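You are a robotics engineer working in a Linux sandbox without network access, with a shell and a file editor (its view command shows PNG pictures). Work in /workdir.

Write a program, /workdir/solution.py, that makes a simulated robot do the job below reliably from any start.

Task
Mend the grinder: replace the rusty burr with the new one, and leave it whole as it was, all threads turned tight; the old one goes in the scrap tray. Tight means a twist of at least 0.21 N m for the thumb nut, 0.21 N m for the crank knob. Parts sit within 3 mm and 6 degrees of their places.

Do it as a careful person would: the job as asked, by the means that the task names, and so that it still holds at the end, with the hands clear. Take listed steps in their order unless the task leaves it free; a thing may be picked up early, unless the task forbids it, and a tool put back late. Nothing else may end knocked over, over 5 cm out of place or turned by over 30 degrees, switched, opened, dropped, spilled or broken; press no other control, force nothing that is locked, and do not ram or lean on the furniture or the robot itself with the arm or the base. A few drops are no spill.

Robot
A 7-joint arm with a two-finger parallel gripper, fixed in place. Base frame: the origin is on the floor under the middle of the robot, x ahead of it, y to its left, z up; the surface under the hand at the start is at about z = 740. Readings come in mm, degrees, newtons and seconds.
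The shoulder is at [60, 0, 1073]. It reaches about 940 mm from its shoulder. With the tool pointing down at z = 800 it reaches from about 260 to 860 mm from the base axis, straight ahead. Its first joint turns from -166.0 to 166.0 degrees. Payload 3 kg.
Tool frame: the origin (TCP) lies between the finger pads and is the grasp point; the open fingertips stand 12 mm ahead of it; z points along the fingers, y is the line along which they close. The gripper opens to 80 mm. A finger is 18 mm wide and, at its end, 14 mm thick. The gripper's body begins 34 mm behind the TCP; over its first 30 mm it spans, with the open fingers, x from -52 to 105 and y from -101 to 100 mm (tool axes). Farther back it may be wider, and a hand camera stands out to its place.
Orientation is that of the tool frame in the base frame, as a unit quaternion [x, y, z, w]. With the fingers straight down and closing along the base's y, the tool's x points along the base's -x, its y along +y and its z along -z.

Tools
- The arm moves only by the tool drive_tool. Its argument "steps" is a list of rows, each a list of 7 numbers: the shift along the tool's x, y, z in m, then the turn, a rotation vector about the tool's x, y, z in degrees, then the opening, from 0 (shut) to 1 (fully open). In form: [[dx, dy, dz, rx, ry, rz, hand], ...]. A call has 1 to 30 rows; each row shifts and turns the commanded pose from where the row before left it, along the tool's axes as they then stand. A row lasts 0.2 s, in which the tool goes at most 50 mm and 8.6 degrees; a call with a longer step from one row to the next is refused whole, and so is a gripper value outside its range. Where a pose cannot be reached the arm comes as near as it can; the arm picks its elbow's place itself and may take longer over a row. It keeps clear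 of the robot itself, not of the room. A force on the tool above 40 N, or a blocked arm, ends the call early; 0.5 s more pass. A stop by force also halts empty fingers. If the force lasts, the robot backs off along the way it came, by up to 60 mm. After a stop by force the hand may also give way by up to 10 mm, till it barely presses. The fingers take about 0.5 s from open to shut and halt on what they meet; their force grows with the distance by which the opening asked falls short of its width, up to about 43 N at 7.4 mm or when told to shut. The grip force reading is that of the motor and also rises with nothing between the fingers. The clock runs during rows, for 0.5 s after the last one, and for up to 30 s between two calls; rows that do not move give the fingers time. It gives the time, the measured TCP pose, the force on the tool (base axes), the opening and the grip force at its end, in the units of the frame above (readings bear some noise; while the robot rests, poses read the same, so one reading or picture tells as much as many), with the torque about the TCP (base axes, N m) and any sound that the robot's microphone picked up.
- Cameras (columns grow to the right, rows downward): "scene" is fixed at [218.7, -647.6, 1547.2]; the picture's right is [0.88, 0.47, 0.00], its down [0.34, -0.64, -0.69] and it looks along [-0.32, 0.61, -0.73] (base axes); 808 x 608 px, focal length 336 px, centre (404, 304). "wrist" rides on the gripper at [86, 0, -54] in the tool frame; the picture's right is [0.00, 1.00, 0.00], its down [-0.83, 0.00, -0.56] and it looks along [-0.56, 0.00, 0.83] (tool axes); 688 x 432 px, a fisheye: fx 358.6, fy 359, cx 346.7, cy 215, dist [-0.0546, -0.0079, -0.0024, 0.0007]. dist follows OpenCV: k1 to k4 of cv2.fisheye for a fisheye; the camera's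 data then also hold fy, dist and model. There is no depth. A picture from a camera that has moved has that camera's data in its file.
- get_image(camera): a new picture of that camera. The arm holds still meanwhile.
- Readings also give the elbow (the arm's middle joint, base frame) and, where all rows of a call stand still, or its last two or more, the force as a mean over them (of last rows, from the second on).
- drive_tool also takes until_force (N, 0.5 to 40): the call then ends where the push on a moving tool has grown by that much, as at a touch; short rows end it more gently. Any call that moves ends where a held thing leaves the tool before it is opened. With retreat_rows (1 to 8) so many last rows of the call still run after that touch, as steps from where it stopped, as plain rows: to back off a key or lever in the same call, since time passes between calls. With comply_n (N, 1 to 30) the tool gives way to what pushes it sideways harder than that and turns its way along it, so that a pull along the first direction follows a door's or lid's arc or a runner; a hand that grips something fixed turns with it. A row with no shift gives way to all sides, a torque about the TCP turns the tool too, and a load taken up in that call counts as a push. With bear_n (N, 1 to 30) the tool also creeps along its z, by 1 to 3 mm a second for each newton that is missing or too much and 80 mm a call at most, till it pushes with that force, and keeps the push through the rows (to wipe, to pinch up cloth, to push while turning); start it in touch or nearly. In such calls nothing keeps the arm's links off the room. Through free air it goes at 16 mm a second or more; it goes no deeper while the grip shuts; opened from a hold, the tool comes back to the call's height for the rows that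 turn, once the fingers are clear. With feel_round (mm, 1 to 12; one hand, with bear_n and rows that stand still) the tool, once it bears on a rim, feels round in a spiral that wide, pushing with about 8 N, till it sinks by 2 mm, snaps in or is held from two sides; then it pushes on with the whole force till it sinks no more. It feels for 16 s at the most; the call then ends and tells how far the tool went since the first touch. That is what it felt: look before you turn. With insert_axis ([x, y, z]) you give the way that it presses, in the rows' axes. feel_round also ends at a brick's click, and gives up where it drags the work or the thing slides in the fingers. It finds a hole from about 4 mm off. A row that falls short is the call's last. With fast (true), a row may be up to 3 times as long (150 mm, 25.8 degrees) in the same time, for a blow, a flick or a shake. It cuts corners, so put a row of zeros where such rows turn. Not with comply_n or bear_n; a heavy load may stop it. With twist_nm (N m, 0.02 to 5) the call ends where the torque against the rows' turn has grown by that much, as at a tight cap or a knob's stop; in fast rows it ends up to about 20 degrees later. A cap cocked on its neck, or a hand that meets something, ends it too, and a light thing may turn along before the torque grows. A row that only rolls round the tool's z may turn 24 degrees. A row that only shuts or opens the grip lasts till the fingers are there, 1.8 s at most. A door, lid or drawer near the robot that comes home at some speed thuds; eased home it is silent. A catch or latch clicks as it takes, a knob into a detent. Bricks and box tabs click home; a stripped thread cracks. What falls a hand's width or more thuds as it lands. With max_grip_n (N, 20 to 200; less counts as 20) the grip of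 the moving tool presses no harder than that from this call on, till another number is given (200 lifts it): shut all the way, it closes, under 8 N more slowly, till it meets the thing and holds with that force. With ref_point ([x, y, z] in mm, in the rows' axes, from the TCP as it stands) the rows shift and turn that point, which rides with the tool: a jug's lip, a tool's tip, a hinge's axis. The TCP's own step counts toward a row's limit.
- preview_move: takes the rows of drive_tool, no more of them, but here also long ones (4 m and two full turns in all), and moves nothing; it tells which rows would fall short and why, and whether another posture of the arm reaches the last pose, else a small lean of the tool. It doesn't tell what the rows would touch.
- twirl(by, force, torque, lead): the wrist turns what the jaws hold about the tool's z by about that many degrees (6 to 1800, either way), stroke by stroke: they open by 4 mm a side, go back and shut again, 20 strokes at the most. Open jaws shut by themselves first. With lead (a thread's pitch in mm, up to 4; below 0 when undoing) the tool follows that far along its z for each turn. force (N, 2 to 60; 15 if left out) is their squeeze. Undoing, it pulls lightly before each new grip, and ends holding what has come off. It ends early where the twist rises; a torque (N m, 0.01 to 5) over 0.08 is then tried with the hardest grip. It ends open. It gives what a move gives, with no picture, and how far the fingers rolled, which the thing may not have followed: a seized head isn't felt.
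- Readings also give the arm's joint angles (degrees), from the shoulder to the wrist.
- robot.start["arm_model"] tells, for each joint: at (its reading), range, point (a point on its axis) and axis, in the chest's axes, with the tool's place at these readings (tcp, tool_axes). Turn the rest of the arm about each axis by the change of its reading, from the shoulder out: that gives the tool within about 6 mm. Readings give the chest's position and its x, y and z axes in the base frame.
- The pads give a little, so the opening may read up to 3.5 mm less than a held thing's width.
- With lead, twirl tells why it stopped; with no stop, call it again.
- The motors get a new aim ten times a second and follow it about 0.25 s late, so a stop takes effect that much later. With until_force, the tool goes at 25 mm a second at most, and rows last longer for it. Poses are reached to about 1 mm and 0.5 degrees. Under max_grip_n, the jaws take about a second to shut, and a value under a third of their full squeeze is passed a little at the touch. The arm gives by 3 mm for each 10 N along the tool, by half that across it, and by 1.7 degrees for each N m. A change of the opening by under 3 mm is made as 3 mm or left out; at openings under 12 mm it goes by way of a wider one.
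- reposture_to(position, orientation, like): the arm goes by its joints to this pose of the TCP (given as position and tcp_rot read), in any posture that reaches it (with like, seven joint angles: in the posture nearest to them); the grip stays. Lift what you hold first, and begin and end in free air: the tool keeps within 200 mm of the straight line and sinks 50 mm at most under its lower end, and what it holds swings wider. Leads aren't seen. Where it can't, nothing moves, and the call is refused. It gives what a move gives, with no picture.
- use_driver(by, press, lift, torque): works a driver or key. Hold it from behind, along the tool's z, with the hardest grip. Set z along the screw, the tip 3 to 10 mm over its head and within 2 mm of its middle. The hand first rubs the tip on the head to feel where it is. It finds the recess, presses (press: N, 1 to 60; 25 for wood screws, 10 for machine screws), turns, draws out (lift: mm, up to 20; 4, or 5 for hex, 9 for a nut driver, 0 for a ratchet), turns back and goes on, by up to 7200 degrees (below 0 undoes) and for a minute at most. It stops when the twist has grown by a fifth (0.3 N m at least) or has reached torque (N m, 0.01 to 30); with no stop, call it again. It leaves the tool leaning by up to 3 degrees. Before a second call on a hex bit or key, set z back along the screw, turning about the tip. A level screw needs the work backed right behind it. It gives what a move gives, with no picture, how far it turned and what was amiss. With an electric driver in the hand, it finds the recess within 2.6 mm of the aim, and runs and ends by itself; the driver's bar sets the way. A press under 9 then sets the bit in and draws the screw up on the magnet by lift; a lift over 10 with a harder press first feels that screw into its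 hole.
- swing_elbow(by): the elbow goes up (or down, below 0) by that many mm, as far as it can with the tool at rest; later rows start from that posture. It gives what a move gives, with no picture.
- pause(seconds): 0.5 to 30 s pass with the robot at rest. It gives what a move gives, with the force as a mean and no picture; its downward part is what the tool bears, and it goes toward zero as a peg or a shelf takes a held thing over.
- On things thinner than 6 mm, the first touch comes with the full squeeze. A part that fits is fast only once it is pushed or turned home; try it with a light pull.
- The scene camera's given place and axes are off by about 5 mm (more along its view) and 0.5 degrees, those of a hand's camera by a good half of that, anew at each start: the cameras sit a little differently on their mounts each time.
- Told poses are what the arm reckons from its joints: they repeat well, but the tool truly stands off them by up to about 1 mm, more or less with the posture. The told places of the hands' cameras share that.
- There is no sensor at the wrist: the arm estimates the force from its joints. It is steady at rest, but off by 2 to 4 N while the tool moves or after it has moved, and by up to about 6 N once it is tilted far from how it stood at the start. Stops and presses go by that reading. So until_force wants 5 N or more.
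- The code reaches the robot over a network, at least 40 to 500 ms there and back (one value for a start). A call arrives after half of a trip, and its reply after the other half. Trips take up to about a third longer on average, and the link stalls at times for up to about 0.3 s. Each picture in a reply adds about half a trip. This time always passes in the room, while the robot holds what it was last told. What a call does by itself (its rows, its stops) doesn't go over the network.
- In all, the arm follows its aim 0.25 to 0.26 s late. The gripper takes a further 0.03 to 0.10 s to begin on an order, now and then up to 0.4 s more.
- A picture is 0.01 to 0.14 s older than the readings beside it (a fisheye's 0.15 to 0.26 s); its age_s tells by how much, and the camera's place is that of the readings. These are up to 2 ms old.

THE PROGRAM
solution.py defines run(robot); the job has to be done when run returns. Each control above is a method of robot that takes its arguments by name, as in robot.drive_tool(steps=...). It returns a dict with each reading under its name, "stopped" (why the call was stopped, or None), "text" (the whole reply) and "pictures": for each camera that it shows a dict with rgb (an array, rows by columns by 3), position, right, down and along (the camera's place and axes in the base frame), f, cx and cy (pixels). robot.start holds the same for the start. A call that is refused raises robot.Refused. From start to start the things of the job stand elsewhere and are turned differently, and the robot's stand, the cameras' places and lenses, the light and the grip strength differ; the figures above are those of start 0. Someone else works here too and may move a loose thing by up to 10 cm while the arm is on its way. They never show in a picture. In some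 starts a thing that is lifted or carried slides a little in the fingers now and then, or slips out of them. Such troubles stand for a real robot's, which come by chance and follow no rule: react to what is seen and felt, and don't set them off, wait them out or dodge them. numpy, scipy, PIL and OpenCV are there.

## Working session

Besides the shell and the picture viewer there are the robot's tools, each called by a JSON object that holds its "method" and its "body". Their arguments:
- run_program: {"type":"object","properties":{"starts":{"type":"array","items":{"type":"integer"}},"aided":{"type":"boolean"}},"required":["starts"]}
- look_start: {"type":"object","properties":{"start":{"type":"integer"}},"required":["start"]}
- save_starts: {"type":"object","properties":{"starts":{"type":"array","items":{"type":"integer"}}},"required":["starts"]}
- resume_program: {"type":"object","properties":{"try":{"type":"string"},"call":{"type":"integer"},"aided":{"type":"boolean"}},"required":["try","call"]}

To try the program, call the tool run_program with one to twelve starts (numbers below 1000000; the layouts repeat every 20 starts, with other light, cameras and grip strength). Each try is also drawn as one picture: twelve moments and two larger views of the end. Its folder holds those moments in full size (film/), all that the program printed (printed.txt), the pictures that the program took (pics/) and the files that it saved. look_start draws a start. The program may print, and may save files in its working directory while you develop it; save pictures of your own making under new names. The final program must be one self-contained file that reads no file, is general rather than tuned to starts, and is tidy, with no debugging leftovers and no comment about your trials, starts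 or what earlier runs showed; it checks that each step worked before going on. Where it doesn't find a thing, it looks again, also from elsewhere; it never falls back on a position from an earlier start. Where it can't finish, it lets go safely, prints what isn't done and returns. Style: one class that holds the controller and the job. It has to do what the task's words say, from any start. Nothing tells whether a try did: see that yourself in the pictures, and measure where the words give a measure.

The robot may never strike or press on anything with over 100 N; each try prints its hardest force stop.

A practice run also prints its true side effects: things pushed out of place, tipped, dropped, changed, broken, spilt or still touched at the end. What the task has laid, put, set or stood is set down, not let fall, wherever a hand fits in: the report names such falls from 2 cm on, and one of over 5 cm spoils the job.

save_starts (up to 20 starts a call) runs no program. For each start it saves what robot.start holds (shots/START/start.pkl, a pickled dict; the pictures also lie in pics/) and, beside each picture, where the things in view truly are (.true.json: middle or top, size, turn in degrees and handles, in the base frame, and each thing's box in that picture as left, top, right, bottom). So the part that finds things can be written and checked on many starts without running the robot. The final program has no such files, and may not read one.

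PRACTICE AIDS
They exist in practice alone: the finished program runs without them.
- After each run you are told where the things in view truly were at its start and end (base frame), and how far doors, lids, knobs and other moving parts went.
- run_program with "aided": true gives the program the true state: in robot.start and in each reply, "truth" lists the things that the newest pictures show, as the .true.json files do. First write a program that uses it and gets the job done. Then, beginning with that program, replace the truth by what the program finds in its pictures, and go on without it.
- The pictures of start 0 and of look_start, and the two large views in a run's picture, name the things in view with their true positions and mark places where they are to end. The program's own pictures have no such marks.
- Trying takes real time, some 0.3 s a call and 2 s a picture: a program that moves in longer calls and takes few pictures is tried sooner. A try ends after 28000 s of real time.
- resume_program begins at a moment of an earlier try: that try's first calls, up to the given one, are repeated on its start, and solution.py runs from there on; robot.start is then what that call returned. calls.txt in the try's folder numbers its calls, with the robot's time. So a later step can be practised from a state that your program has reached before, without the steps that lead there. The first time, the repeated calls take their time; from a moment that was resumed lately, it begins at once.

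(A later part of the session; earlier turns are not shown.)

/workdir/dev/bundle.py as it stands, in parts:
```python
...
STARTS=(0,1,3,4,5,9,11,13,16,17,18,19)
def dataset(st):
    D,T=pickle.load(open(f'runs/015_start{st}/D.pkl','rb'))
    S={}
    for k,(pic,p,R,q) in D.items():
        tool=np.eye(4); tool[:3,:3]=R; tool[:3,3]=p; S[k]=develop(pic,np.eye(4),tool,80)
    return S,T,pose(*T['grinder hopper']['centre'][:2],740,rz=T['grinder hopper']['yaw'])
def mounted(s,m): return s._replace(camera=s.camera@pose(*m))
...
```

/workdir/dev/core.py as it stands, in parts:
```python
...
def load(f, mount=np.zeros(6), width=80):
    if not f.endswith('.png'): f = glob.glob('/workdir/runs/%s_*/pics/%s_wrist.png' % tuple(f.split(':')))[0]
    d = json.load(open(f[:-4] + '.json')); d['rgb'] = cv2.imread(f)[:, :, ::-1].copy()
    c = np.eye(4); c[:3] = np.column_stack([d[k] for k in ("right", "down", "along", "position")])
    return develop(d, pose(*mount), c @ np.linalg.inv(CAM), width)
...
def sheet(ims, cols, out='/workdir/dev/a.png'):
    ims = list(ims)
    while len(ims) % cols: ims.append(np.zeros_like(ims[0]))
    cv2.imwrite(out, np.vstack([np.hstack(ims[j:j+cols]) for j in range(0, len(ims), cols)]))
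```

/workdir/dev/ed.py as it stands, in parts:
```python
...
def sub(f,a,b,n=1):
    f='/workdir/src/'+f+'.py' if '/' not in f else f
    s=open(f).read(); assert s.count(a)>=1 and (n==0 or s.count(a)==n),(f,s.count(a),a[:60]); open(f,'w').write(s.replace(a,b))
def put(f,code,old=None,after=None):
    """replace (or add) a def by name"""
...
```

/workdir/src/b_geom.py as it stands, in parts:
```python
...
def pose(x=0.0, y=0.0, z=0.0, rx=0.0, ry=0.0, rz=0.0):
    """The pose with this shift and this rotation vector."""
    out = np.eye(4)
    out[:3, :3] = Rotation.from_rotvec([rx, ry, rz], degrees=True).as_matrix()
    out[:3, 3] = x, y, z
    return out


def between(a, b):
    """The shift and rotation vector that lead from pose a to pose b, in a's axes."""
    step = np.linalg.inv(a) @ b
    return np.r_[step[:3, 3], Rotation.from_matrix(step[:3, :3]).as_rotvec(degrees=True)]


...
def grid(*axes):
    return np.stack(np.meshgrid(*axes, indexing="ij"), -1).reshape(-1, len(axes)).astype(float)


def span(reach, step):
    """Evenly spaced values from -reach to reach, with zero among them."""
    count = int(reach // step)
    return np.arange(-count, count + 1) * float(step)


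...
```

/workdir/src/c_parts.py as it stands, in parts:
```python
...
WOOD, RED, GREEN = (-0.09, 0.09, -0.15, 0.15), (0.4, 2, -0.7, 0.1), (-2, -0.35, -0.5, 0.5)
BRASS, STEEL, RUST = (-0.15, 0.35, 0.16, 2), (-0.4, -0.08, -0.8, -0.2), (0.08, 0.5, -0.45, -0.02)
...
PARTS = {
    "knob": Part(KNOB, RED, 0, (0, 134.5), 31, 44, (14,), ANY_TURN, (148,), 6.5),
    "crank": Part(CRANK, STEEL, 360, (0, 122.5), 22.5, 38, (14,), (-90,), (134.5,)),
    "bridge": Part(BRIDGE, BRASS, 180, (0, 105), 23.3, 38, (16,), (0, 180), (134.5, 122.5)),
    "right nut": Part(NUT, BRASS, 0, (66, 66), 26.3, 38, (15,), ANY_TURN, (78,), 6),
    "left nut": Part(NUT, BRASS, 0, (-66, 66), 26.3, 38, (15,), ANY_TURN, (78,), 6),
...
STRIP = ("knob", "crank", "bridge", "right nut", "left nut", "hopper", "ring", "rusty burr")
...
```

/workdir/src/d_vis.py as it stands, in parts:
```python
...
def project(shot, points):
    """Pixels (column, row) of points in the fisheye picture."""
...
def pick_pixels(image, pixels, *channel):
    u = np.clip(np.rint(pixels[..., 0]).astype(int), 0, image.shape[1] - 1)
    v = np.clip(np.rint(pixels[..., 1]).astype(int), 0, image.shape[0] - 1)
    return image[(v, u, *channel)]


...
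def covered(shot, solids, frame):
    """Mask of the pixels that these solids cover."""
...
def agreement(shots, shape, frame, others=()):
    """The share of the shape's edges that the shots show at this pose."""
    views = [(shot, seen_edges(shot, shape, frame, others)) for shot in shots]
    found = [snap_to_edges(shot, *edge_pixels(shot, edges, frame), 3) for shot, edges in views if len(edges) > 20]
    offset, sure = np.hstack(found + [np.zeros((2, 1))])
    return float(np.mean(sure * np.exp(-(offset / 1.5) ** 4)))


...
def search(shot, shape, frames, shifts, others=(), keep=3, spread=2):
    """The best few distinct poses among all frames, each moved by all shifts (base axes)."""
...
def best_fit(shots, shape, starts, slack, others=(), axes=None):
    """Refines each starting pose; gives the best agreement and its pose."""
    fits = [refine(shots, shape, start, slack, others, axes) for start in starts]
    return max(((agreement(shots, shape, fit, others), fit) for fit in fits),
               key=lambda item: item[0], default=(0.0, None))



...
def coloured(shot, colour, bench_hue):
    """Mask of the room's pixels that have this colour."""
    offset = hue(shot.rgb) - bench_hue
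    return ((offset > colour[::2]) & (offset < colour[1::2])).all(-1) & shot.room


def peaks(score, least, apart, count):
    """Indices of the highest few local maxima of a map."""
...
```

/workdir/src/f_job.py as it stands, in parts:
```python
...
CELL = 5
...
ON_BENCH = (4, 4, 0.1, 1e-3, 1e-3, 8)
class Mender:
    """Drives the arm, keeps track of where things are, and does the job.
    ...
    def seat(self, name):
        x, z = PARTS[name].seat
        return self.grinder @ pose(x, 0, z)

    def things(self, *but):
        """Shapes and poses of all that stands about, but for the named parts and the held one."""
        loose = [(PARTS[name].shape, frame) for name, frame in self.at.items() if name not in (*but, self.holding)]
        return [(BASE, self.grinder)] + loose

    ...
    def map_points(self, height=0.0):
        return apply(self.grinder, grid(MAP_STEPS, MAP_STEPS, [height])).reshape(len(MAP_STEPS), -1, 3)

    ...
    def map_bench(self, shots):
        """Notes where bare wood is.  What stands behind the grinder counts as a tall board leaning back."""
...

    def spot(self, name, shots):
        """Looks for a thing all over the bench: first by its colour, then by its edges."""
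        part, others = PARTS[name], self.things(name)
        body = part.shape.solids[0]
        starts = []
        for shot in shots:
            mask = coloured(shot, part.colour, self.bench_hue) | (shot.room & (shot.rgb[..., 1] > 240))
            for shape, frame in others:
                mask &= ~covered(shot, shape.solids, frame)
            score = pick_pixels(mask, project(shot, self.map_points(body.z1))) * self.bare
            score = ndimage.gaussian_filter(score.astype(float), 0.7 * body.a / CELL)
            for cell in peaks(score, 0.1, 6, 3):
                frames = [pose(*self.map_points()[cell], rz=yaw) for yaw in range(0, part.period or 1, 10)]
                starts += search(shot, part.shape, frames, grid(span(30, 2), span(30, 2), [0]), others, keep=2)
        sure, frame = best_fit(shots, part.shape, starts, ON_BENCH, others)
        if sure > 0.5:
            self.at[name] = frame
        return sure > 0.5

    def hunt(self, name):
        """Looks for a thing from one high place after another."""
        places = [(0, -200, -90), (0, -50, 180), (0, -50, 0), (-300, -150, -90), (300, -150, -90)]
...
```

```bash
cd /workdir && sed -n 290,530p src/f_job.py; cat dev/debug.py dev/mk.sh dev/g9.py dev/rec.py dev/core.py dev/ed.py
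```

```text
    def pick_from_above(self, name):
        part, heading = PARTS[name], yaw_of(pad_axes(self.aim))
        turns = part.turns if len(part.heights) == 1 else ANY_TURN
        headings = sorted((yaw_of(self.at[name]) + turn for turn in turns), key=lambda h: abs(wrap(h - heading)))
        if not self.pick(name, [(h, lean) for lean in (0, 15, 30) for h in headings]):
            raise RuntimeError(f"the hand has no room to grip the {name}")

    # ------------------------------------------------------------ setting down

    def upright_hand(self, point, heading):
        """The hand's pose that stands the held part upright on a point."""
        hand = np.linalg.inv(self.held)
        return pose(*point, rz=heading - yaw_of(pad_axes(hand))) @ hand

    def free_spot(self, next_turn=None):
        """The hand's pose for standing the held part on bare bench, well apart from all else.

        With next_turn, the leaning hand can take it again there at that turn from its x.
        """
        part, tops, points = PARTS[self.holding], self.tops(), self.map_points()
        room = CELL * ndimage.distance_transform_edt(self.bare & (tops == 0))
        ranges = np.linalg.norm(points[..., :2] - self.shoulder[:2], axis=2)
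        cost = np.linalg.norm(points - self.grinder[:3, 3], axis=2) + 0.5 * abs(ranges - 560) - 3 * np.minimum(room, 85)
        leaning = tilt_of(self.held) < 140
        for i, j in sorted(np.argwhere(room[::4, ::4] > 40) * 4, key=lambda cell: cost[tuple(cell)]):
            azimuth = course_of(pose(*points[i, j]), self.shoulder)[1]
            if next_turn is not None:
                turn = yaw_of(pad_axes(np.linalg.inv(self.held))) - next_turn
                bearings = [turn + bearing for bearing in (45, 30, 65, 90, 120)]
            else:
                bearings = (35, 55, 80) if leaning else (course_of(self.aim, self.shoulder)[3], 180, 120, 240)
            for bearing in bearings:
                hand = self.upright_hand(points[i, j], azimuth + bearing)
                stand = hand @ self.held
                hands = [hand] if next_turn is None else [hand, grip_on(part, stand, yaw_of(stand) + next_turn, LEAN)]
                if (room[self.cells(apply(stand, part.shape.edges[::5, :3]))].min() > 35
                        and all(reachable(h, self.shoulder) and self.headroom(h, tops, 80) > 15 for h in hands)):
                    return hand
        raise RuntimeError(f"there is no room to set the {self.holding} down")

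    def set_down(self, hand):
        """Lowers the held part till it stands, lets go and looks at it."""
        name = self.holding
        point, heading = (hand @ self.held)[:3, 3], yaw_of(pad_axes(hand))
        self.check_hold(self.look_from(raised(hand, 25)))
        hand = self.upright_hand(point, heading)
        self.move(line(self.aim, raised(hand, 20)) + line(raised(hand, 20), raised(hand, 5), 8))
        if not any(self.press(raised(hand, -depth), 3) > 1 for depth in (2, 4, 6, 8)):
            raise RuntimeError(f"the {name} found nothing to stand on")
        self.let_go()
        self.at[name] = upright(self.at[name])
        self.move(line(self.aim, raised(hand, 55), 20))
        if not self.confirm(name, [self.shoot()]):
            raise RuntimeError(f"the {name} did not stay where it was put")

    # ------------------------------------------------------------ threads

    def stroke_span(self, name):
        """The hand's pose at the clockwise end of its room round a threaded part, and that room."""
        hand = self.seat_grips(name)[0]
        bearing = course_of(hand, self.shoulder)[3]
        room = 46 if PARTS[name].seat[0] else 360
        low, high = max(bearing - room, 70), min(bearing + room, 350)
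        return bearing - low, high - low

    def stroke(self, hand, turn, opening, push=0.0, **options):
        """Opens, goes back to the pose hand, grips and turns; gives the twist that is left on the hand."""
        back = course_of(self.aim, self.shoulder)[3] - course_of(hand, self.shoulder)[3]
        way = [(step, opening) for step in [self.aim, hand @ pose(rz=-back), *roll(hand @ pose(rz=-back), back)]]
        way += [(step, 0) for step in [hand, raised(hand, -push), *roll(raised(hand, -push), turn)]]
        if not (self.drive(way[:-len(roll(hand, turn))], **options) if len(way) > 30 else True):
            raise RuntimeError("the hand was stopped in a stroke")
        if not self.drive(way[-len(roll(hand, turn)):] if len(way) > 30 else way, **options):
            raise RuntimeError("the hand was stopped in a stroke")
        return self.reading["wrist_torque"][2]

    def unscrew(self, name):
        """Undoes the part between the open fingers till it follows a light pull."""
        part = PARTS[name]
        to_end, room = self.stroke_span(name)
        hand, hold = self.aim @ pose(rz=to_end), np.linalg.inv(self.aim) @ self.at[name]
        left = part.thread - between(self.seat(name), self.at[name])[2]
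        for turned in np.arange(0, 360 * (part.thread + 4), room):
            self.stroke(raised(hand, min(turned / 360, left)), -room, part.opening, max_grip_n=40)
            if abs(self.reading["width"] - part.width) > 2.5:
                raise RuntimeError(f"the fingers missed the {name}")
            if turned + room > 360 * left:
                rest = self.aim
                if self.press(raised(rest, 3)) > -1 and self.press(raised(rest, 5)) > -1.2:
                    self.holding, self.held = name, hold
                    return
                self.press(rest)
        raise RuntimeError(f"the {name} does not come off")

    def tighten(self, name):
        """Runs the part down its thread, and turns on in short steps till the twist is well over what is asked."""
        part = PARTS[name]
        to_end, room = self.stroke_span(name)
        hand = self.aim @ pose(rz=to_end - room)
        left = between(self.seat(name), self.at[name])[2]
        turned, twists = 0.0, []
        while turned < 360 * (part.thread + 4):
            steps = int(np.ceil(room / 32)) if turned + room > 360 * (left - 1) else 1
            for step in range(steps):
                if step == 0:
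                    self.stroke(raised(hand, -min(turned / 360, left)), room / steps, part.opening,
                                2 if turned < 540 else 0.6, max_grip_n=40)
                elif not self.drive([(goal, 0) for goal in roll(self.aim, room / steps)]):
                    raise RuntimeError("the hand was stopped in a stroke")
                if abs(self.reading["width"] - part.width) > 2.5:
                    raise RuntimeError(f"the fingers missed the {name}")
                turned += room / steps
                twists.append(self.reading["wrist_torque"][2])
                if len(twists) > 4 and np.mean(twists[-4:]) - np.clip(np.median(twists), -0.1, 0.05) > 0.36:
                    self.jaws(part.opening)
                    return
        raise RuntimeError(f"the {name} does not get tight")

    # ------------------------------------------------------------ the job

    def take_off(self, name):
        part = PARTS[name]
        hand = self.seat_grips(name)[0]
        drift = self.seen_seat(name, self.look_before(name, hand)) @ np.linalg.inv(self.seat(name))
        self.at[name] = drift @ self.at[name]
        self.lower_to(drift @ hand)
        if part.thread:
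            self.unscrew(name)
        else:
            self.close_on(name)
            self.move(line(self.aim, raised(self.aim, 20), 8), until_force=20)
        self.move(line(self.aim, raised(self.aim, self.clear_height(name) - (self.aim @ self.held)[2, 3]), 12))
        self.check_hold(self.shoot())
        self.set_down(self.free_spot())

    def clear_height(self, name):
        """The height at which a part's foot is free of its shaft or stud."""
        return self.grinder[2, 3] + (78 if PARTS[name].seat[0] else 148) + 12

    def fetch(self, name):
        """Takes a part off the bench with a grip that fits at the grinder, moving it first if need be."""
        part = PARTS[name]
        if len(part.heights) == 1:
            return self.pick_from_above(name)
        turn = yaw_of(pad_axes(self.seat_grips(name)[0])) - yaw_of(self.grinder)
        for _ in range(3):
            if self.pick(name, [(yaw_of(self.at[name]) + turn + extra - 90, LEAN) for extra in part.turns]):
                return
            self.pick_from_above(name)
            self.set_down(self.free_spot(turn))
        raise RuntimeError(f"the hand has no room to grip the {name}")

    def line_up(self, name):
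        """From one picture of part and grinder, the hand's pose that has the held part in its seat."""
        shot = self.shoot()
        slide, tip = self.check_hold(shot)
        if slide > 3 or tip > 4:
            raise RuntimeError(f"the {name} slid in the fingers")
        return self.seated_hand(name, self.seen_seat(name, shot))

    def seated_hand(self, name, seat):
        """The hand's pose that has the held part in the seat, turned as suits the hand best."""
        period = PARTS[name].period
        hand = seat @ np.linalg.inv(self.held)
        turn = min((wrap(yaw_of(pad_axes(grip)) - yaw_of(pad_axes(hand))) for grip in self.seat_grips(name)), key=abs)
        return seat @ pose(rz=turn - (wrap(turn, period) if period else 0)) @ np.linalg.inv(self.held)

    def feel_in(self, hand):
        """Moves a part that bears on a rim round in a small spiral; gives the pose at which it sank."""
        axes = pad_axes(hand)
        wiggle = 0.7 if self.holding == "hopper" else 3.0
        for radius in (0.8, 1.5, 2.2, 3.0):
            angles = np.linspace(0, 2 * np.pi, int(8 + 4 * radius))
            way = [axes @ pose(radius * np.cos(a), radius * np.sin(a), rz=wiggle * np.sin(3 * a)) for a in angles]
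            self.drive([(step @ np.linalg.inv(axes) @ hand, 0) for step in way])
            if self.press(hand) < 1.3:
                return pose(*(self.tool - hand)[:2, 3]) @ hand
        raise RuntimeError(f"the {self.holding} does not go on")

    def put_on(self, name):
        part, seat = PARTS[name], self.seat(name)
        self.fetch(name)
        self.travel(raised(self.seated_hand(name, seat), self.clear_height(name) - seat[2, 3]))
        home = self.line_up(name)
        for rim in part.rims:
            over = rim - part.seat[1]
            level = at_height(home, self.aim[2, 3])
            self.move(line(self.aim, level) + line(level, raised(home, over + 4), 10), until_force=12)
            home = self.line_up(name)
            self.move([raised(home, over + 2.5)])
            if self.press(raised(home, over - 3), 3) > 1.3:
                home = at_height(self.feel_in(raised(home, over - 3)), home[2, 3])
        end = raised(home, part.thread)
        if self.aim[2, 3] > end[2, 3] + 4:
            self.press(raised(end, 3), 10, until_force=14)
        if self.press(raised(end, -2), 3) > 4:
            raise RuntimeError(f"the {name} does not go home")
        self.let_go()
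        if part.thread:
            self.at[name] = at_height(home @ self.held, self.at[name][2, 3])
            self.move([grip_on(part, self.at[name], yaw_of(self.seat_grips(name)[0]), 0)])
            self.tighten(name)
        self.check_seat(name)

    def check_seat(self, name):
        self.at[name] = self.seat(name)
        self.move(line(self.aim, raised(self.aim, 55), 20))
        seen = self.confirm(name, [self.shoot()], [2, 2, 2, 1, 1, 5])
        error = between(self.seat(name), self.at[name])
        if not seen or np.linalg.norm(error[:3]) > 2.5 or np.linalg.norm(error[3:]) > 5:
            raise RuntimeError(f"the {name} does not sit right")

    def scrap(self, name):
        self.pick_from_above(name)
        tray = self.at["tray"]
        azimuth, tops = course_of(tray, self.shoulder)[1], self.tops()
        for x, bearing in product((0, -25, 25), range(90, 375, 15)):
            hand = self.upright_hand(apply(tray, [x, 0, 4]), azimuth + bearing)
            if reachable(hand, self.shoulder) and self.headroom(hand, tops, PARTS[name].opening) > 4:
                return self.set_down(hand)
        raise RuntimeError("the hand has no room over the tray")

    def work(self):
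        self.survey()
        for name in STRIP:
            self.take_off(name)
        for name in BUILD:
            self.put_on(name)
        self.scrap("rusty burr")


def run(robot):
    Mender(robot).work()


# ---- development only
import pickle, time, traceback
np.set_printoptions(precision=2, suppress=True, linewidth=200)
_LOG = open('log.txt', 'w'); _REC = []; _TRUTH = {}
def log(*a): print(*a, file=_LOG); _LOG.flush()
def _truth(r):
    tr = r.get('truth')
    if tr:
        _TRUTH.clear()
        for t in tr:
            if 'centre' in t: _TRUTH.setdefault(t['name'], []).append(t)
_TN = {'knob': 'crank knob', 'crank': 'grinder crank', 'bridge': 'bearing bridge', 'right nut': 'thumb nut', 'left nut': 'thumb nut', 'hopper': 'grinder hopper', 'ring': 'ring burr', 'tray': 'scrap tray'}
_TC = {'knob': (0,0,10), 'crank': (0,39.6,28), 'bridge': (0,0,8.75), 'right nut': (0,0,7.5), 'left nut': (0,0,7.5), 'hopper': (0,0,22.5), 'ring': (0,0,13), 'tray': (0,0,12.5)}
def _err(name, F):
    ts = _TRUTH.get(_TN.get(name, name))
    if not ts or F is None: return ''
    c = apply(F, _TC.get(name, (0, 0, 15))); t = min(ts, key=lambda t: np.linalg.norm(c - t['centre']))
    return 'ERR %s yaw %.1f/%s tilt %.1f/%s' % (np.round(c - t['centre'], 1), yaw_of(F), t['yaw'], tilt_of(F), t['tilt'])
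class _Spy:
    def __init__(s, robot): s.r = robot; s.start = robot.start; s.Refused = robot.Refused; s.n = 0; s.t = 0
    def __getattr__(s, k):
        def call(**kw):
            s.n += 1
            r = getattr(s.r, k)(**kw); _truth(r); s.t = r.get('clock', s.t)
            if r.get('stopped'): log('  #%d STOPPED' % s.n, r['stopped'][:170], r.get('contact_force'), r.get('width'))
            if r.get('sound'): log('  #%d SOUND' % s.n, r['sound'])
            if k == 'swing_elbow': log('  #%d swing' % s.n, r['joint angles'])
            return r
        return call
_agree = agreement; _AG = []
def agreement(*a, **k):
    v = _agree(*a, **k); _AG.append(v); return v
def _wrap(name, before=None, after=None):
    f = getattr(Mender, name, None)
    if f is None: return
    def g(self, *a, **k):
        if before: before(self, *a)
        n = len(_AG); r = f(self, *a, **k)
        if after: after(self, r, np.array(_AG[n:]), *a)
        return r
    setattr(Mender, name, g)
def _G(s, F): return np.round(between(s.grinder, F)[:3])
for _n in ('take_off', 'put_on', 'scrap', 'hunt', 'recover', 'stand_up'):
    _wrap(_n, lambda s, *a, n=_n: log('== %s %s #%d t=%.0f cpu=%.0f' % (n, a, s.robot.n, s.robot.t, time.process_time())))
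_wrap('survey', None, lambda s, r, ag: log('survey mount', between(np.eye(4), s.mount), between(np.eye(4), s.grinder), _err('hopper', s.at['hopper'])))
_wrap('spot', None, lambda s, r, ag, name, *a: log('  spot', name, r, np.sort(ag)[::-1][:6], _err(name, s.at.get(name))))
_wrap('confirm', None, lambda s, r, ag, name, *a: log('  #%d confirm' % s.robot.n, name, r, ag, _G(s, s.at[name]), _err(name, s.at[name])))
_wrap('check_hold', None, lambda s, r, ag, *a: log('  #%d hold' % s.robot.n, np.array(r), ag[:2], ag[2:].max(initial=0).round(2), 'w', s.reading['width'], _err(s.holding, s.tool @ s.held)))
_wrap('press', None, lambda s, r, ag, goal, *a: log('  #%d press %.1f' % (s.robot.n, r), (s.tool - goal)[:2, 3], s.reading['contact_force'], 'foot %.1f' % ((s.tool @ s.held)[2, 3] - s.grinder[2, 3]) if s.holding else ''))
_wrap('close_on', None, lambda s, r, ag, *a: log('  #%d closed' % s.robot.n, s.reading['width'], s.reading['gripper_force'], course_of(s.tool, s.shoulder).round(), np.round(s.reading['joint angles'])))
_wrap('feel_in', lambda s, *a: log('  FEEL', s.holding))
_TW = []
_wrap('drive', None, lambda s, r, ag, *a: _TW.append((s.reading['wrist_torque'][2], s.reading['width'])))
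_wrap('tighten', lambda s, *a: _TW.clear(), lambda s, r, ag, name: log('  twists', name, ' '.join('%.2f' % t for t, w in _TW), '| w', [w for t, w in _TW[-7:]]))
def _rec(s, r, ag): _REC.append(dict(n=s.robot.n, tool=s.tool, width=s.reading['width'], mount=s.mount, at=dict(s.at), grinder=s.grinder, holding=s.holding, held=s.held, truth=dict(_TRUTH)))
_wrap('shoot', None, _rec)
def run(robot):
    m = Mender(_Spy(robot))
    try: m.work()
    except Exception: log(traceback.format_exc()[-900:]); print(traceback.format_exc()[-200:])
    log('END #%d t=%.0f cpu=%.0f' % (m.robot.n, m.robot.t, time.process_time()))
    pickle.dump(dict(rec=_REC, bare=m.bare, backdrop=m.backdrop, hue=m.bench_hue, shoulder=m.shoulder), open('rec.pkl', 'wb'))
cd /workdir; cat src/[a-f]_*.py > solution.py; [ "$1" = final ] || cat dev/debug.py $1 >> solution.py; python3 -m py_compile solution.py; rm -rf __pycache__; wc -l solution.py
exec(open('dev/rec.py').read())
cal=pickle.load(open('dev/cal.pkl','rb'))
_a=agreement; AG=[]
def agreement(sh,shape,F,*a): v=_a(sh,shape,F,*a); AG.append((v,F)); return v
for st in STARTS:
    S,T,G=dataset(st); x,F=cal[st]; S={k:mounted(s,x[:6]) for k,s in S.items()}
    m=Mender.__new__(Mender); m.grinder=F; m.holding=None; m.at={k:m.seat(k) for k in STRIP}
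    shots=[S[k] for k in ('s0','s2','c80','d0','d-90','d-180','s1')]; m.map_bench(shots)
    for n in ('tray','new burr'):
        AG.clear(); t0=time.time(); ok=m.spot(n,shots[:2]+shots[-1:]); t=T[TN.get(n,n)]; P=pose(*t['centre'][:2],740,rz=t['yaw'])
        print(st,n,ok,ok and (between(P,m.at[n])[:2],round(wrap(yaw_of(m.at[n])-t['yaw'],PARTS[n].period))),'true %.2f false %.2f'%tuple(max([0]+[v for v,F in AG if (np.linalg.norm((F-P)[:2,3])<8)==k]) for k in (True,False)),'%.1fs'%(time.time()-t0),end=' | ')
    print()
__name__='x'
exec(open('/workdir/dev/bundle.py').read())
for f in ('e_arm','f_job'): exec(open(f'/workdir/src/{f}.py').read())
_C={}
def recs(run):
    if run not in _C:
        a,b=run.split('.'); _C[run]=pickle.load(open(f'/workdir/runs/{int(a):03d}_start{b}/rec.pkl','rb'))
    return _C[run]
def state(run,n):
    R=recs(run); r=[x for x in R['rec'] if x['n']==n][0]; a,b=run.split('.')
    fs=sorted(glob.glob(f'/workdir/runs/{int(a):03d}_start{b}/pics/*_wrist.png'),key=lambda f:int(f.split('/')[-1].split('_')[0])); f=fs[len(fs)-len(R['rec'])+[x['n'] for x in R['rec']].index(n)][:-4]
    d=json.load(open(f+'.json')); d['rgb']=cv2.imread(f+'.png')[:,:,::-1].copy()
    m=Mender.__new__(Mender); last=R['rec'][-1]
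    m.__dict__.update(tool=r['tool'],aim=r['tool'],mount=last['mount'],at=dict(r['at']),grinder=last['grinder'],holding=r['holding'],held=r['held'],bare=R['bare'],backdrop=R['backdrop'],bench_hue=R['hue'],shoulder=R['shoulder'],reading=dict(width=r['width']),truth=r['truth'])
    if not m.at: m.at={k:m.seat(k) for k in STRIP}
    return m,develop(d,m.mount,r['tool'],r['width'])
TN = {'knob': 'crank knob', 'crank': 'grinder crank', 'bridge': 'bearing bridge', 'right nut': 'thumb nut', 'left nut': 'thumb nut', 'hopper': 'grinder hopper', 'ring': 'ring burr', 'tray': 'scrap tray'}
def partfit(solids,bores,plain,items,reach=5):
    shape,names=tagged(solids,bores,plain=plain); n=len(names); pl=shape._replace(edges=shape.edges[:,:9])
    H=np.zeros((2*n,2*n)); b=np.zeros(2*n); W=np.zeros(n); N=np.zeros(n); res=[]
    for s,fr,slack,others in items:
        if len(seen_full(s,shape,fr))<30: continue
        slack=np.array(slack); F=refine([s],pl,fr,slack,others); e=seen_full(s,shape,F)
        for o,p in others: e=e[~hidden(s,apply(F,e[:,:3]),o,p,0.6)]
        if len(e)<20: continue
        mt=match_edges(s,e[:,:6],F,reach)
        err=lambda fr,dd=0: ((project(s,apply(fr,e[:,:3]+dd))-mt[1])*mt[2]).sum(1)
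        r=err(F); w=np.sqrt(mt[3]/(1+(r/(reach/3))**2)); A=np.array([(err(F@pose(*0.01*np.eye(6)[i]))-r)/0.01 for i in range(6)]).T*w[:,None]
        g=e[:,9].astype(int); B=np.zeros((len(e),2*n)); k=np.arange(len(e))
        for j,dd in enumerate((e[:,10:13],np.array([0,0,1.]))): B[k,2*g+j]=(err(F,0.01*dd)-r)/0.01*w
        P=np.linalg.inv(A.T@A+np.diag(1/slack**2)); H+=B.T@B-B.T@A@P@A.T@B; b+=B.T@(r*w)-B.T@A@P@(A.T@(r*w)+between(fr,F)/slack**2)
        np.add.at(W,g,w*w); np.add.at(N,g,1); res.append((s,pl,F,others,between(fr,F)))
    x=-np.linalg.solve(H+0.5*np.eye(2*n),b)
    for i,nm in enumerate(names):
        if N[i]>0: print('%-40s n%5d sure %.2f'%(nm,N[i],W[i]/N[i]),x[2*i:2*i+2])
    return res
def views(runs,names,maxd=260,held=True):
    out=[]
    for run in runs:
        prev=None
        for r in recs(run)['rec']:
            for name in names:
                if name not in r['at']: continue
                h=r['holding']==name
                F=r['tool']@r['held'] if h else r['at'][name]
                ts=r['truth'].get(TN.get(name,name),[])
                if not ts or np.linalg.norm(apply(r['tool'],[86,0,-55])-F[:3,3])>maxd: continue
                t=min(ts,key=lambda t:np.linalg.norm(F[:3,3]-t['centre']))
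                if t['tilt']>0 or (h and not held): continue
                m,s=state(run,r['n']); F=pose(*F[:3,3],rz=yaw_of(F))
                out.append((s,F,[2,2,.5,.1,.1,4 if PARTS[name].period else .001],m.things(name)))
    return out
import json, glob, sys
for f in ('a_head','b_geom'): exec(open(f'/workdir/src/{f}.py').read())
EDGE_FAINT, EDGE_CLEAR = 0.02, 0.06
import os
if os.path.exists('/workdir/src/c_parts.py'): exec(open('/workdir/src/c_parts.py').read())
exec(open('/workdir/src/d_vis.py').read())
np.set_printoptions(precision=2,suppress=True,linewidth=200)
CAM = np.eye(4); CAM[:3] = np.column_stack([[0,1,0],[-0.8272,0,-0.5619],[-0.5619,0,0.8272],[86.5,-0.3,-54.6]])
def load(f, mount=np.zeros(6), width=80):
    if not f.endswith('.png'): f = glob.glob('/workdir/runs/%s_*/pics/%s_wrist.png' % tuple(f.split(':')))[0]
    d = json.load(open(f[:-4] + '.json')); d['rgb'] = cv2.imread(f)[:, :, ::-1].copy()
    c = np.eye(4); c[:3] = np.column_stack([d[k] for k in ("right", "down", "along", "position")])
    return develop(d, pose(*mount), c @ np.linalg.inv(CAM), width)
def overlay(shot, items, size=400, pad=12, gain=1.3):
    px = [edge_pixels(shot, seen_edges(shot, sh, fr, ot), fr)[0] for sh, fr, ot in items]
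    px = np.vstack(px)
    if not len(px): px=np.array([[0,0],[688,432.]])
    lo, hi = px.min(0) - pad, px.max(0) + pad; c = (lo + hi) / 2; S = size / (hi - lo).max()
    M = np.array([[S, 0, size/2 - S*c[0]], [0, S, size/2 - S*c[1]]])
    im = cv2.warpAffine(shot.rgb[:, :, ::-1], M, (size, size), flags=cv2.INTER_CUBIC)
    im = np.ascontiguousarray((255 * (np.clip(im,0,255) / 255) ** (1 / gain)).astype('u1'))
    for p in px @ M[:, :2].T + M[:, 2]: cv2.circle(im, (int(p[0]*16), int(p[1]*16)), 12, (255, 255, 0), -1, cv2.LINE_AA, 4)
    return im
def sheet(ims, cols, out='/workdir/dev/a.png'):
    ims = list(ims)
    while len(ims) % cols: ims.append(np.zeros_like(ims[0]))
    cv2.imwrite(out, np.vstack([np.hstack(ims[j:j+cols]) for j in range(0, len(ims), cols)]))
import re
def sub(f,a,b,n=1):
    f='/workdir/src/'+f+'.py' if '/' not in f else f
    s=open(f).read(); assert s.count(a)>=1 and (n==0 or s.count(a)==n),(f,s.count(a),a[:60]); open(f,'w').write(s.replace(a,b))
def put(f,code,old=None,after=None):
    """replace (or add) a def by name"""
    f='/workdir/src/'+f+'.py'; s=open(f).read(); code=code.strip('\n')
    def where(name):
        m=re.search(r'^( *)def %s\('%name,s,re.M); ind=m.group(1)
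        e=re.compile(r'\n+(?= {0,%d}\S)|\n*\Z'%len(ind)).search(s,m.end()); return m.start(),e.start(),ind
    if after:
        a,b,ind=where(after); s=s[:b]+('\n\n' if ind else '\n\n\n')+code+s[b:]
    else:
        a,b,ind=where(old or re.search(r'def (\w+)\(',code).group(1))
        s=s[:a]+code+s[b:] if code else s[:a].rstrip('\n')+s[b:]
    open(f,'w').write(s)
```

View /workdir/start0/pics/000_wrist.png

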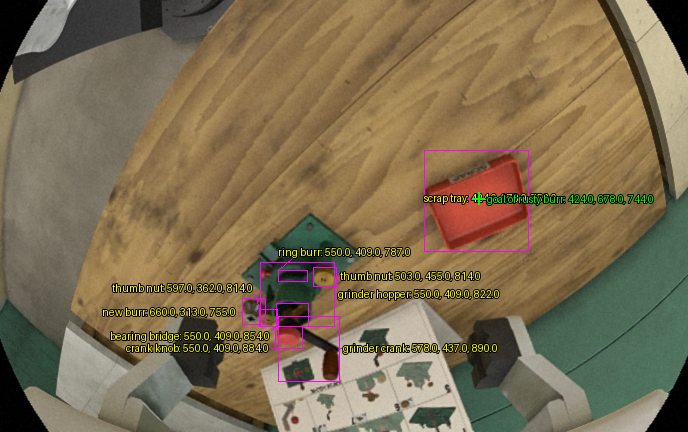

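```bash
cd /workdir && cat dev/bundle.py | head -40; ls runs; cut -c1-190 runs/016_start0/log.txt | grep -v press | tail -45
```

```text
exec(open('dev/core.py').read())
import pickle, time
def tagged(solids, bores=(), step=1.5, plain=()):
    body = Shape([*solids, *plain], bores, None)
    up = np.array([0.0, 0.0, 1.0]); around = np.radians(np.arange(7.5, 360, 15))[:, None, None]
    rows = []; names={}
    def gid(n): return names.setdefault(n,len(names))
    for s in [*solids, *bores]:
        for z in (s.z0, s.z1):
            points, normals = outline(s, z, step)
            filled = in_shape(body, points + 0.3 * (np.cos(around) * normals + np.sin(around) * up)).mean(0)
            crease = (abs(filled - 0.5) > 0.05) & (abs(filled - 0.5) < 0.45)
            if s.is_round: g=np.full(len(points),gid('rim r%.1f z%.1f @%g,%g'%(s.a if z==s.z0 else s.b,z,abs(s.x),abs(s.y))))
            else: g=np.where(normals[:,0]!=0,gid('x %.1f z%.1f @%g,%g'%(s.a,z,abs(s.x),abs(s.y))),gid('y %.1f z%.1f @%g,%g'%(s.b,z,abs(s.x),abs(s.y))))
            rows.append(np.c_[points, np.cross(up, normals), 0 * normals, g, normals, np.tile(np.sign([s.x,s.y]),(len(g),1))][crease])
    for s in (s for s in solids if s.is_round):
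        slope = (s.b - s.a) / (s.z1 - s.z0)
        for z in np.arange(s.z0 + step / 2, s.z1, step):
            points, normals = outline(s, z, (s.a + slope * (z - s.z0)) / 8)
            bare = ~in_shape(body, points + 0.3 * normals)
            g=np.full(len(points),gid('wall r%.1f-%.1f z%.1f-%.1f @%g,%g'%(s.a,s.b,s.z0,s.z1,abs(s.x),abs(s.y))))
            rows.append(np.c_[points, up + slope * normals, normals - slope * up, g, normals, np.tile(np.sign([s.x,s.y]),(len(g),1))][bare])
    return body._replace(edges=np.vstack(rows)), list(names)
def seen_full(shot, shape, frame):
    edges = shape.edges
    rays = apply(np.linalg.inv(frame), shot.camera[:3, 3]) - edges[:, :3]
    edges = edges[abs((rays * edges[:, 6:9]).sum(1)) < 0.063 * np.linalg.norm(rays, axis=1)]
    edges = edges[pick_pixels(shot.room, project(shot, apply(frame, edges[:, :3])))]
    return edges[~hidden(shot, apply(frame, edges[:, :3] + 0.2 * edges[:, 6:9]), shape, frame)]
STARTS=(0,1,3,4,5,9,11,13,16,17,18,19)
def dataset(st):
    D,T=pickle.load(open(f'runs/015_start{st}/D.pkl','rb'))
    S={}
    for k,(pic,p,R,q) in D.items():
        tool=np.eye(4); tool[:3,:3]=R; tool[:3,3]=p; S[k]=develop(pic,np.eye(4),tool,80)
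    return S,T,pose(*T['grinder hopper']['centre'][:2],740,rz=T['grinder hopper']['yaw'])
def mounted(s,m): return s._replace(camera=s.camera@pose(*m))
def calib(shots,shape,G,reaches=(8,6,4,2.5,2)):
    x=np.zeros(10)
    fr=lambda x: G@pose(*x[6:9],rz=x[9])
002_start0
003_start0
004_start0
005_start0
006_start0
007_start0
008_start0
009_start5
010_start0
011_start0
012_start0
013_start0
014_start0
015_start0
015_start1
015_start11
015_start13
015_start16
015_start17
015_start18
015_start19
015_start3
015_start4
015_start5
015_start9
016_start0
016_start13
016_start5
  #105 confirm right nut True [0.89] [66.  0. 67.] ERR [-0.7 -0.2  0.1] yaw -44.8/-45.0 tilt 0.0/0
  #140 hold [0.56 0.01] [0.83 0.9 ] 0.89 w 25.2 ERR [0.9 0.3 0.7] yaw 5.0/-21.0 tilt 0.1/0
  #142 swing [27.9, 26.2, 16.5, 136.2, -22.0, 19.6, -131.1]
  #144 hold [0.32 0.07] [0.66 0.77] 0.77 w 25.2 ERR [-0.1  0.6  1.3] yaw 16.7/-7.0 tilt 0.3/0
  #149 confirm right nut True [0.72] [ -79. -141.    1.] ERR [-0.1 -0.4  1.5] yaw 18.1/-7.0 tilt 0.0/0
== take_off ('left nut',) #149 t=346 cpu=20
  #152 confirm left nut True [0.82] [-66.   0.  66.] ERR [-0.5 -0.  -0.6] yaw -44.8/-45.0 tilt 0.0/0
  #155 confirm left nut True [0.8] [-66.   0.  66.] ERR [-0.5  0.2 -0.1] yaw -44.8/-45.0 tilt 0.0/0
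  #197 hold [0.31 0.03] [0.73 0.8 ] 0.8 w 25.2 ERR [-1.  -0.8  0.7] yaw -1.9/25.0 tilt 0.1/0
  #199 hold [0.77 0.03] [0.75 0.82] 0.83 w 25.2 ERR [-0.5 -1.   0.2] yaw -10.7/18.0 tilt 0.2/0
  #204 confirm left nut True [0.79] [-160.    0.    0.] ERR [-0.5 -0.7  0.6] yaw -9.1/18.0 tilt 0.0/0
== take_off ('hopper',) #204 t=493 cpu=21
  #207 confirm hopper True [0.58] [-0. -0. 61.] ERR [-0.8 -0.5  1.3] yaw -45.1/-45.0 tilt 0.0/0
  #210 confirm hopper True [0.59] [-0.  0. 61.] ERR [-0.7 -0.4  1.8] yaw -44.8/-45.0 tilt 0.0/0
  #212 closed 55.6 42.9 [633.  40. 843.  20.  55.] [ 26.  31.  13. 117. 141.  23.  18.]
  #215 hold [1.36 1.93] [0.66 0.8 ] 0.8 w 55.6 ERR [-1.3 -0.5  1.5] yaw -45.9/-45.0 tilt 2.1/0
  #217 hold [0.21 0.1 ] [0.76 0.77] 0.77 w 55.6 ERR [-1.6 -0.3  1.1] yaw -29.0/-28.0 tilt 0.4/2
  #222 confirm hopper True [0.83] [ 120. -220.    2.] ERR [-1.3 -0.1  2. ] yaw -28.5/-29.0 tilt 0.0/0
== take_off ('ring',) #222 t=527 cpu=23
  #224 confirm ring True [0.95] [-1.  0. 35.] ERR [-0.9 -0.2  0.6] yaw -44.8/-45.0 tilt 0.0/0
  #227 confirm ring True [0.8] [-0.  0. 35.] ERR [-0.8 -0.3  0.8] yaw -44.8/-45.0 tilt 0.0/0
  #229 closed 56.9 42.9 [633.  40. 804.  20.  55.] [ 26.  36.  13. 115. 144.  25.  13.]
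  #232 hold [1.49 4.24] [0.57 0.76] 0.76 w 56.9 ERR [-1.  -0.9  0.9] yaw -43.8/-45.0 tilt 4.3/0
  #234 hold [0.64 0.02] [0.72 0.71] 0.72 w 56.9 ERR [ 0.6 -0.9  0.6] yaw 34.9/36.0 tilt 0.4/4
  #239 confirm ring True [0.85] [-180. -201.    2.] ERR [-0.8 -0.8  1.3] yaw 35.6/36.0 tilt 0.0/0
== take_off ('rusty burr',) #239 t=558 cpu=25
  #241 confirm rusty burr False [0.12] [-0.  0. 38.] ERR [-0.6 -0.7 -0.1] yaw -44.8/-45.0 tilt 0.0/0
Traceback (most recent call last):
  File "solution.py", line 1140, in run
    try: m.work()
         ~~~~~~^^
  File "solution.py", line 1072, in work
    self.take_off(name)
    ~~~~~~~~~~~~~^^^^^^
  File "solution.py", line 1119, in g
    n = len(_AG); r = f(self, *a, **k)
                      ~^^^^^^^^^^^^^^^
  File "solution.py", line 970, in take_off
    self.reach_for(name, self.seat_grips(name)[0])
    ~~~~~~~~~~~~~~^^^^^^^^^^^^^^^^^^^^^^^^^^^^^^^^
  File "solution.py", line 827, in reach_for
    raise RuntimeError(f"the {name} is not where it was")
RuntimeError: the rusty burr is not where it was

END #241 t=563 cpu=25
```

```bash
cd /workdir && cat > dev/g10.py <<'E'
exec(open('dev/rec.py').read())
cal=pickle.load(open('dev/cal.pkl','rb'))
ims=[]
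for st in STARTS:
    S,T,G=dataset(st); x,F=cal[st]; S={k:mounted(s,x[:6]) for k,s in S.items()}
    m=Mender.__new__(Mender); m.grinder=F; m.holding=None; m.at={k:m.seat(k) for k in STRIP}
    shots=[S[k] for k in ('s0','s2','c80','d0','d-90','d-180','s1')]; m.map_bench(shots)
    t=T['new burr']; print(st, between(F,pose(*t['centre']))[:2].round(), between(F,pose(*T['scrap tray']['centre']))[:2].round(), m.bench_hue)
    for k in ('s0','s2','s1'):
        s=S[k]; p=project(s,np.array(t['centre'],float)); M=np.array([[2.5,0,60-2.5*p[0]],[0,2.5,60-2.5*p[1]]])
        mask=coloured(s,STEEL,m.bench_hue)|(s.room&(s.rgb[...,1]>240)); nw=~coloured(s,WOOD,m.bench_hue)&s.room
        ims.append(cv2.warpAffine(s.rgb[:,:,::-1].clip(0,255).astype('u1'),M,(120,120)))
        ims.append(cv2.warpAffine((np.dstack([mask,mask,nw])*255).astype('u1'),M,(120,120)))
sheet(ims,12)
E
python3 dev/g10.py
```

```text
0 [146.  10.] [-279.  103.] [0.2 0.4]
1 [ -60. -122.] [-229.  -62.] [0.24 0.42]
3 [181. -57.] [-66. 150.] [0.2 0.4]
4 [ 93. 155.] [-205.   -9.] [0.22 0.39]
5 [  87. -186.] [-312.  -26.] [0.21 0.39]
9 [142.  72.] [-178.   70.] [0.23 0.42]
11 [278. 115.] [-272.    4.] [0.17 0.36]
13 [ 30. 142.] [-204.   46.] [0.21 0.38]
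16 [236.  53.] [-163.  -16.] [0.23 0.41]
17 [  14. -128.] [-190.   72.] [0.21 0.42]
18 [-137.   26.] [-252. -119.] [0.24 0.41]
19 [213.  57.] [-276.   17.] [0.17 0.38]
```

View /workdir/dev/a.png

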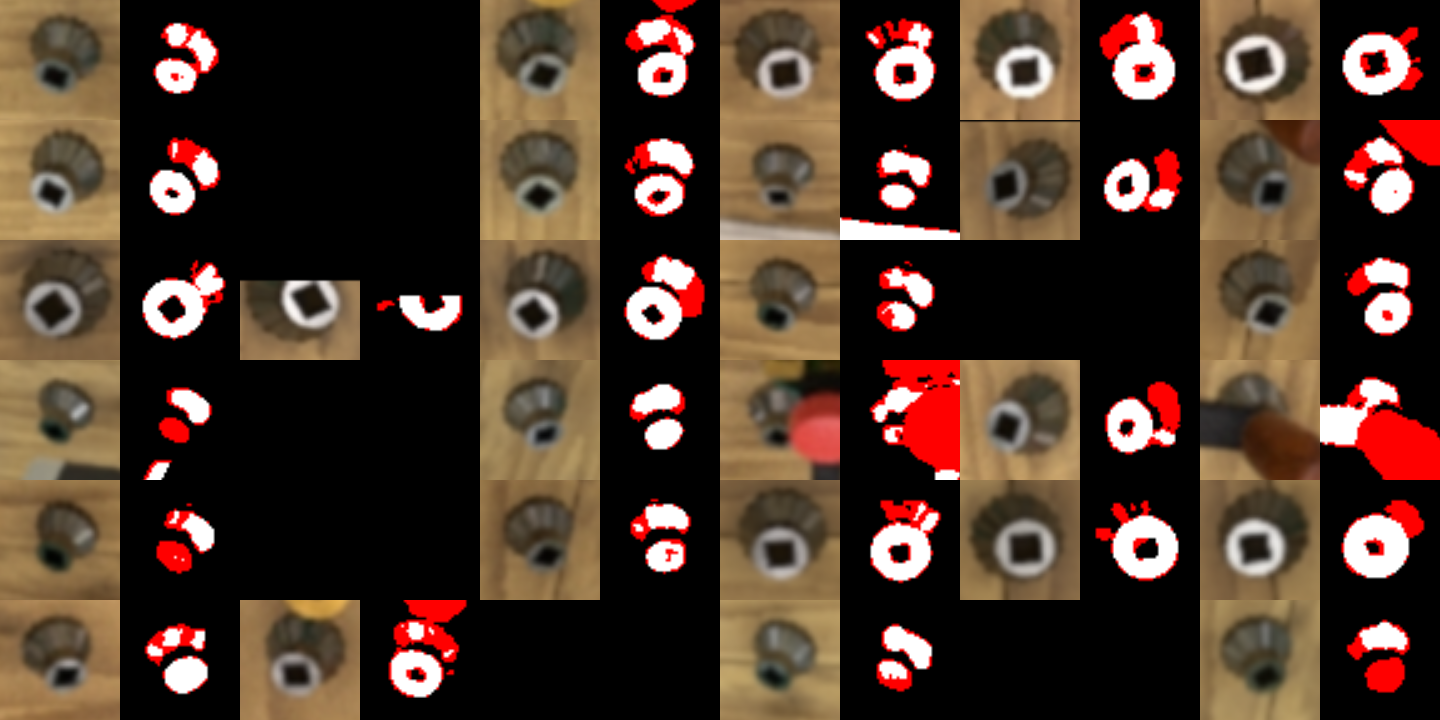

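```bash
cd /workdir && cat > /tmp/e.py <<'E'
exec(open('dev/ed.py').read())
put('f_job','''
    def spot(self, name, shots):
        """Looks for a thing all over the bench: first for blots of its colour, then for its edges."""
        part, others, points = PARTS[name], self.things(name), self.map_points()
        size, height = part.shape.solids[0].a / CELL, np.median(part.shape.edges[:, 2])
        near = ndimage.binary_erosion(self.bare, iterations=2) & (np.linalg.norm(points - self.shoulder, axis=2) < 980)
        starts = []
        for shot in shots:
            mask = coloured(shot, part.colour, self.bench_hue) | (shot.room & (shot.rgb[..., 1] > 240))
            for shape, frame in others:
                mask &= ~covered(shot, shape.solids, frame)
            blots = pick_pixels(mask, project(shot, points + [0, 0, height])).astype(float)
            score = ndimage.gaussian_filter(blots, 0.6 * size) - 1.3 * ndimage.gaussian_filter(blots, 2 * size)
            for cell in peaks(score * near, 0.04, 8, 4):
                frames = [pose(*points[cell], rz=yaw) for yaw in range(0, part.period or 1, 10)]
                starts += search(shot, part.shape, frames, grid(span(30, 2), span(30, 2), [0]), others, keep=2)
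        sure, frame = best_fit(shots, part.shape, starts, ON_BENCH, others)
        if sure > 0.6:
            self.at[name] = frame
        return sure > 0.6
''')
E
python3 /tmp/e.py; python3 dev/g9.py
```

```text
Traceback (most recent call last):
  File "/workdir/dev/g9.py", line 10, in <module>
    AG.clear(); t0=time.time(); ok=m.spot(n,shots[:2]+shots[-1:]); t=T[TN.get(n,n)]; P=pose(*t['centre'][:2],740,rz=t['yaw'])
                                   ~~~~~~^^^^^^^^^^^^^^^^^^^^^^^^
  File "<string>", line 171, in spot
AttributeError: 'Mender' object has no attribute 'shoulder'
```

```bash
cd /workdir && sed -i 's/m.grinder=F; m.holding=None;/m.grinder=F; m.shoulder=np.array([60,0,1073.]); m.holding=None;/' dev/g9.py; python3 dev/g9.py
```

```text
0 tray True (array([ 0.89, -0.45]), 1) true 0.74 false 0.50 4.3s | 0 new burr True (array([ 602.17, -495.3 ]), -42) true 0.83 false 0.86 6.2s | 
1 tray True (array([-0.32,  0.1 ]), 1) true 0.70 false 0.45 6.0s | 1 new burr True (array([0.37, 0.12]), -1) true 0.94 false 0.47 8.1s | 
3 tray True (array([-1.49,  1.22]), -1) true 0.74 false 0.48 9.8s | 3 new burr True (array([-0.95, -0.16]), -7) true 0.88 false 0.56 6.7s | 
4 tray True (array([-0.03,  0.81]), 1) true 0.70 false 0.47 5.3s | 4 new burr True (array([ 0.66, -0.29]), 4) true 0.86 false 0.55 6.6s | 
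5 tray True (array([ 0.48, -1.01]), 0) true 0.75 false 0.47 4.3s | 5 new burr True (array([-0.27, -0.24]), -2) true 0.92 false 0.37 6.9s | 
9 tray True (array([-0.83,  2.63]), 0) true 0.77 false 0.56 6.0s | 9 new burr True (array([ 0.46, -0.58]), -8) true 0.83 false 0.56 6.9s | 
11 tray True (array([-1.12,  0.33]), -1) true 0.69 false 0.00 6.0s | 11 new burr True (array([-1.3 ,  0.86]), -2) true 0.79 false 0.69 7.1s | 
13 tray True (array([1.78, 0.07]), -1) true 0.70 false 0.43 4.5s | 13 new burr True (array([-0.43,  0.41]), 0) true 0.83 false 0.53 6.2s | 
16 tray True (array([-1.59,  0.02]), 0) true 0.71 false 0.45 5.5s | 16 new burr True (array([-1.03,  0.29]), -6) true 0.81 false 0.53 6.5s | 
17 tray True (array([0.86, 0.77]), 0) true 0.70 false 0.45 5.5s | 17 new burr True (array([ 162.89, -559.53]), 4) true 0.91 false 0.93 6.4s | 
18 tray True (array([-0.59, -0.82]), 0) true 0.72 false 0.38 5.3s | 18 new burr True (array([0.71, 0.21]), 10) true 0.86 false 0.55 5.7s | 
19 tray True (array([0.83, 1.79]), 0) true 0.71 false 0.46 5.0s | 19 new burr True (array([-0.28,  0.21]), -15) true 0.84 false 0.36 6.7s | 
```

```bash
cd /workdir && cat > /tmp/e.py <<'E'
exec(open('dev/ed.py').read())
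sub('f_job','''        near = ndimage.binary_erosion(self.bare, iterations=2) & (np.linalg.norm(points - self.shoulder, axis=2) < 980)
        starts = []
        for shot in shots:
''','''        starts = []
        for shot in shots:
            near = self.bare & (np.linalg.norm(points - shot.camera[:3, 3], axis=2) < 680)
''')
sub('d_vis','np.hstack(found + [np.zeros((2, 1))])','np.hstack(found + [np.zeros((2, 15))])')
sub('d_vis','''"""The share of the shape's edges that the shots show at this pose."""''','''"""The share of the shape's edges that the shots show at this pose; a mere glimpse counts for less."""''')
sub('f_job','peaks(score * near, 0.04, 8, 4)','peaks(score * near, 0.05, 8, 3)')
E
python3 /tmp/e.py; python3 dev/g9.py
```

```text
0 tray True (array([ 0.85, -0.66]), 1) true 0.72 false 0.49 3.9s | 0 new burr True (array([ 1.06, -0.5 ]), -2) true 0.81 false 0.37 4.2s | 
1 tray True (array([-0.32,  0.1 ]), 1) true 0.69 false 0.44 3.5s | 1 new burr True (array([0.37, 0.12]), -1) true 0.93 false 0.46 4.0s | 
3 tray True (array([-1.49,  1.22]), -1) true 0.72 false 0.48 5.8s | 3 new burr True (array([-0.95, -0.16]), -7) true 0.86 false 0.47 4.0s | 
4 tray True (array([-0.03,  0.81]), 1) true 0.69 false 0.46 3.0s | 4 new burr True (array([ 0.65, -0.28]), -4) true 0.85 false 0.43 3.8s | 
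5 tray True (array([ 0.48, -1.01]), 0) true 0.73 false 0.46 2.6s | 5 new burr True (array([-0.27, -0.24]), -2) true 0.90 false 0.43 3.6s | 
9 tray True (array([-0.83,  2.63]), 0) true 0.76 false 0.55 3.0s | 9 new burr True (array([ 0.46, -0.58]), -8) true 0.81 false 0.40 4.4s | 
11 tray True (array([-1.1 ,  0.33]), 0) true 0.68 false 0.00 3.0s | 11 new burr True (array([-1.3 ,  0.86]), -2) true 0.77 false 0.43 4.3s | 
13 tray True (array([1.78, 0.07]), -1) true 0.69 false 0.43 2.8s | 13 new burr True (array([-0.43,  0.41]), 0) true 0.82 false 0.44 4.2s | 
16 tray True (array([-1.59,  0.02]), 0) true 0.70 false 0.44 3.6s | 16 new burr True (array([-0.97,  0.28]), -14) true 0.79 false 0.21 4.6s | 
17 tray True (array([0.86, 0.77]), 0) true 0.68 false 0.43 4.1s | 17 new burr True (array([ 0.24, -0.68]), -1) true 0.90 false 0.45 4.8s | 
18 tray True (array([-0.59, -0.82]), 0) true 0.70 false 0.37 3.9s | 18 new burr True (array([0.71, 0.21]), 10) true 0.85 false 0.41 4.3s | 
19 tray True (array([1.1 , 1.79]), 0) true 0.69 false 0.43 3.9s | 19 new burr True (array([-0.28,  0.21]), -15) true 0.82 false 0.36 5.4s | 
```

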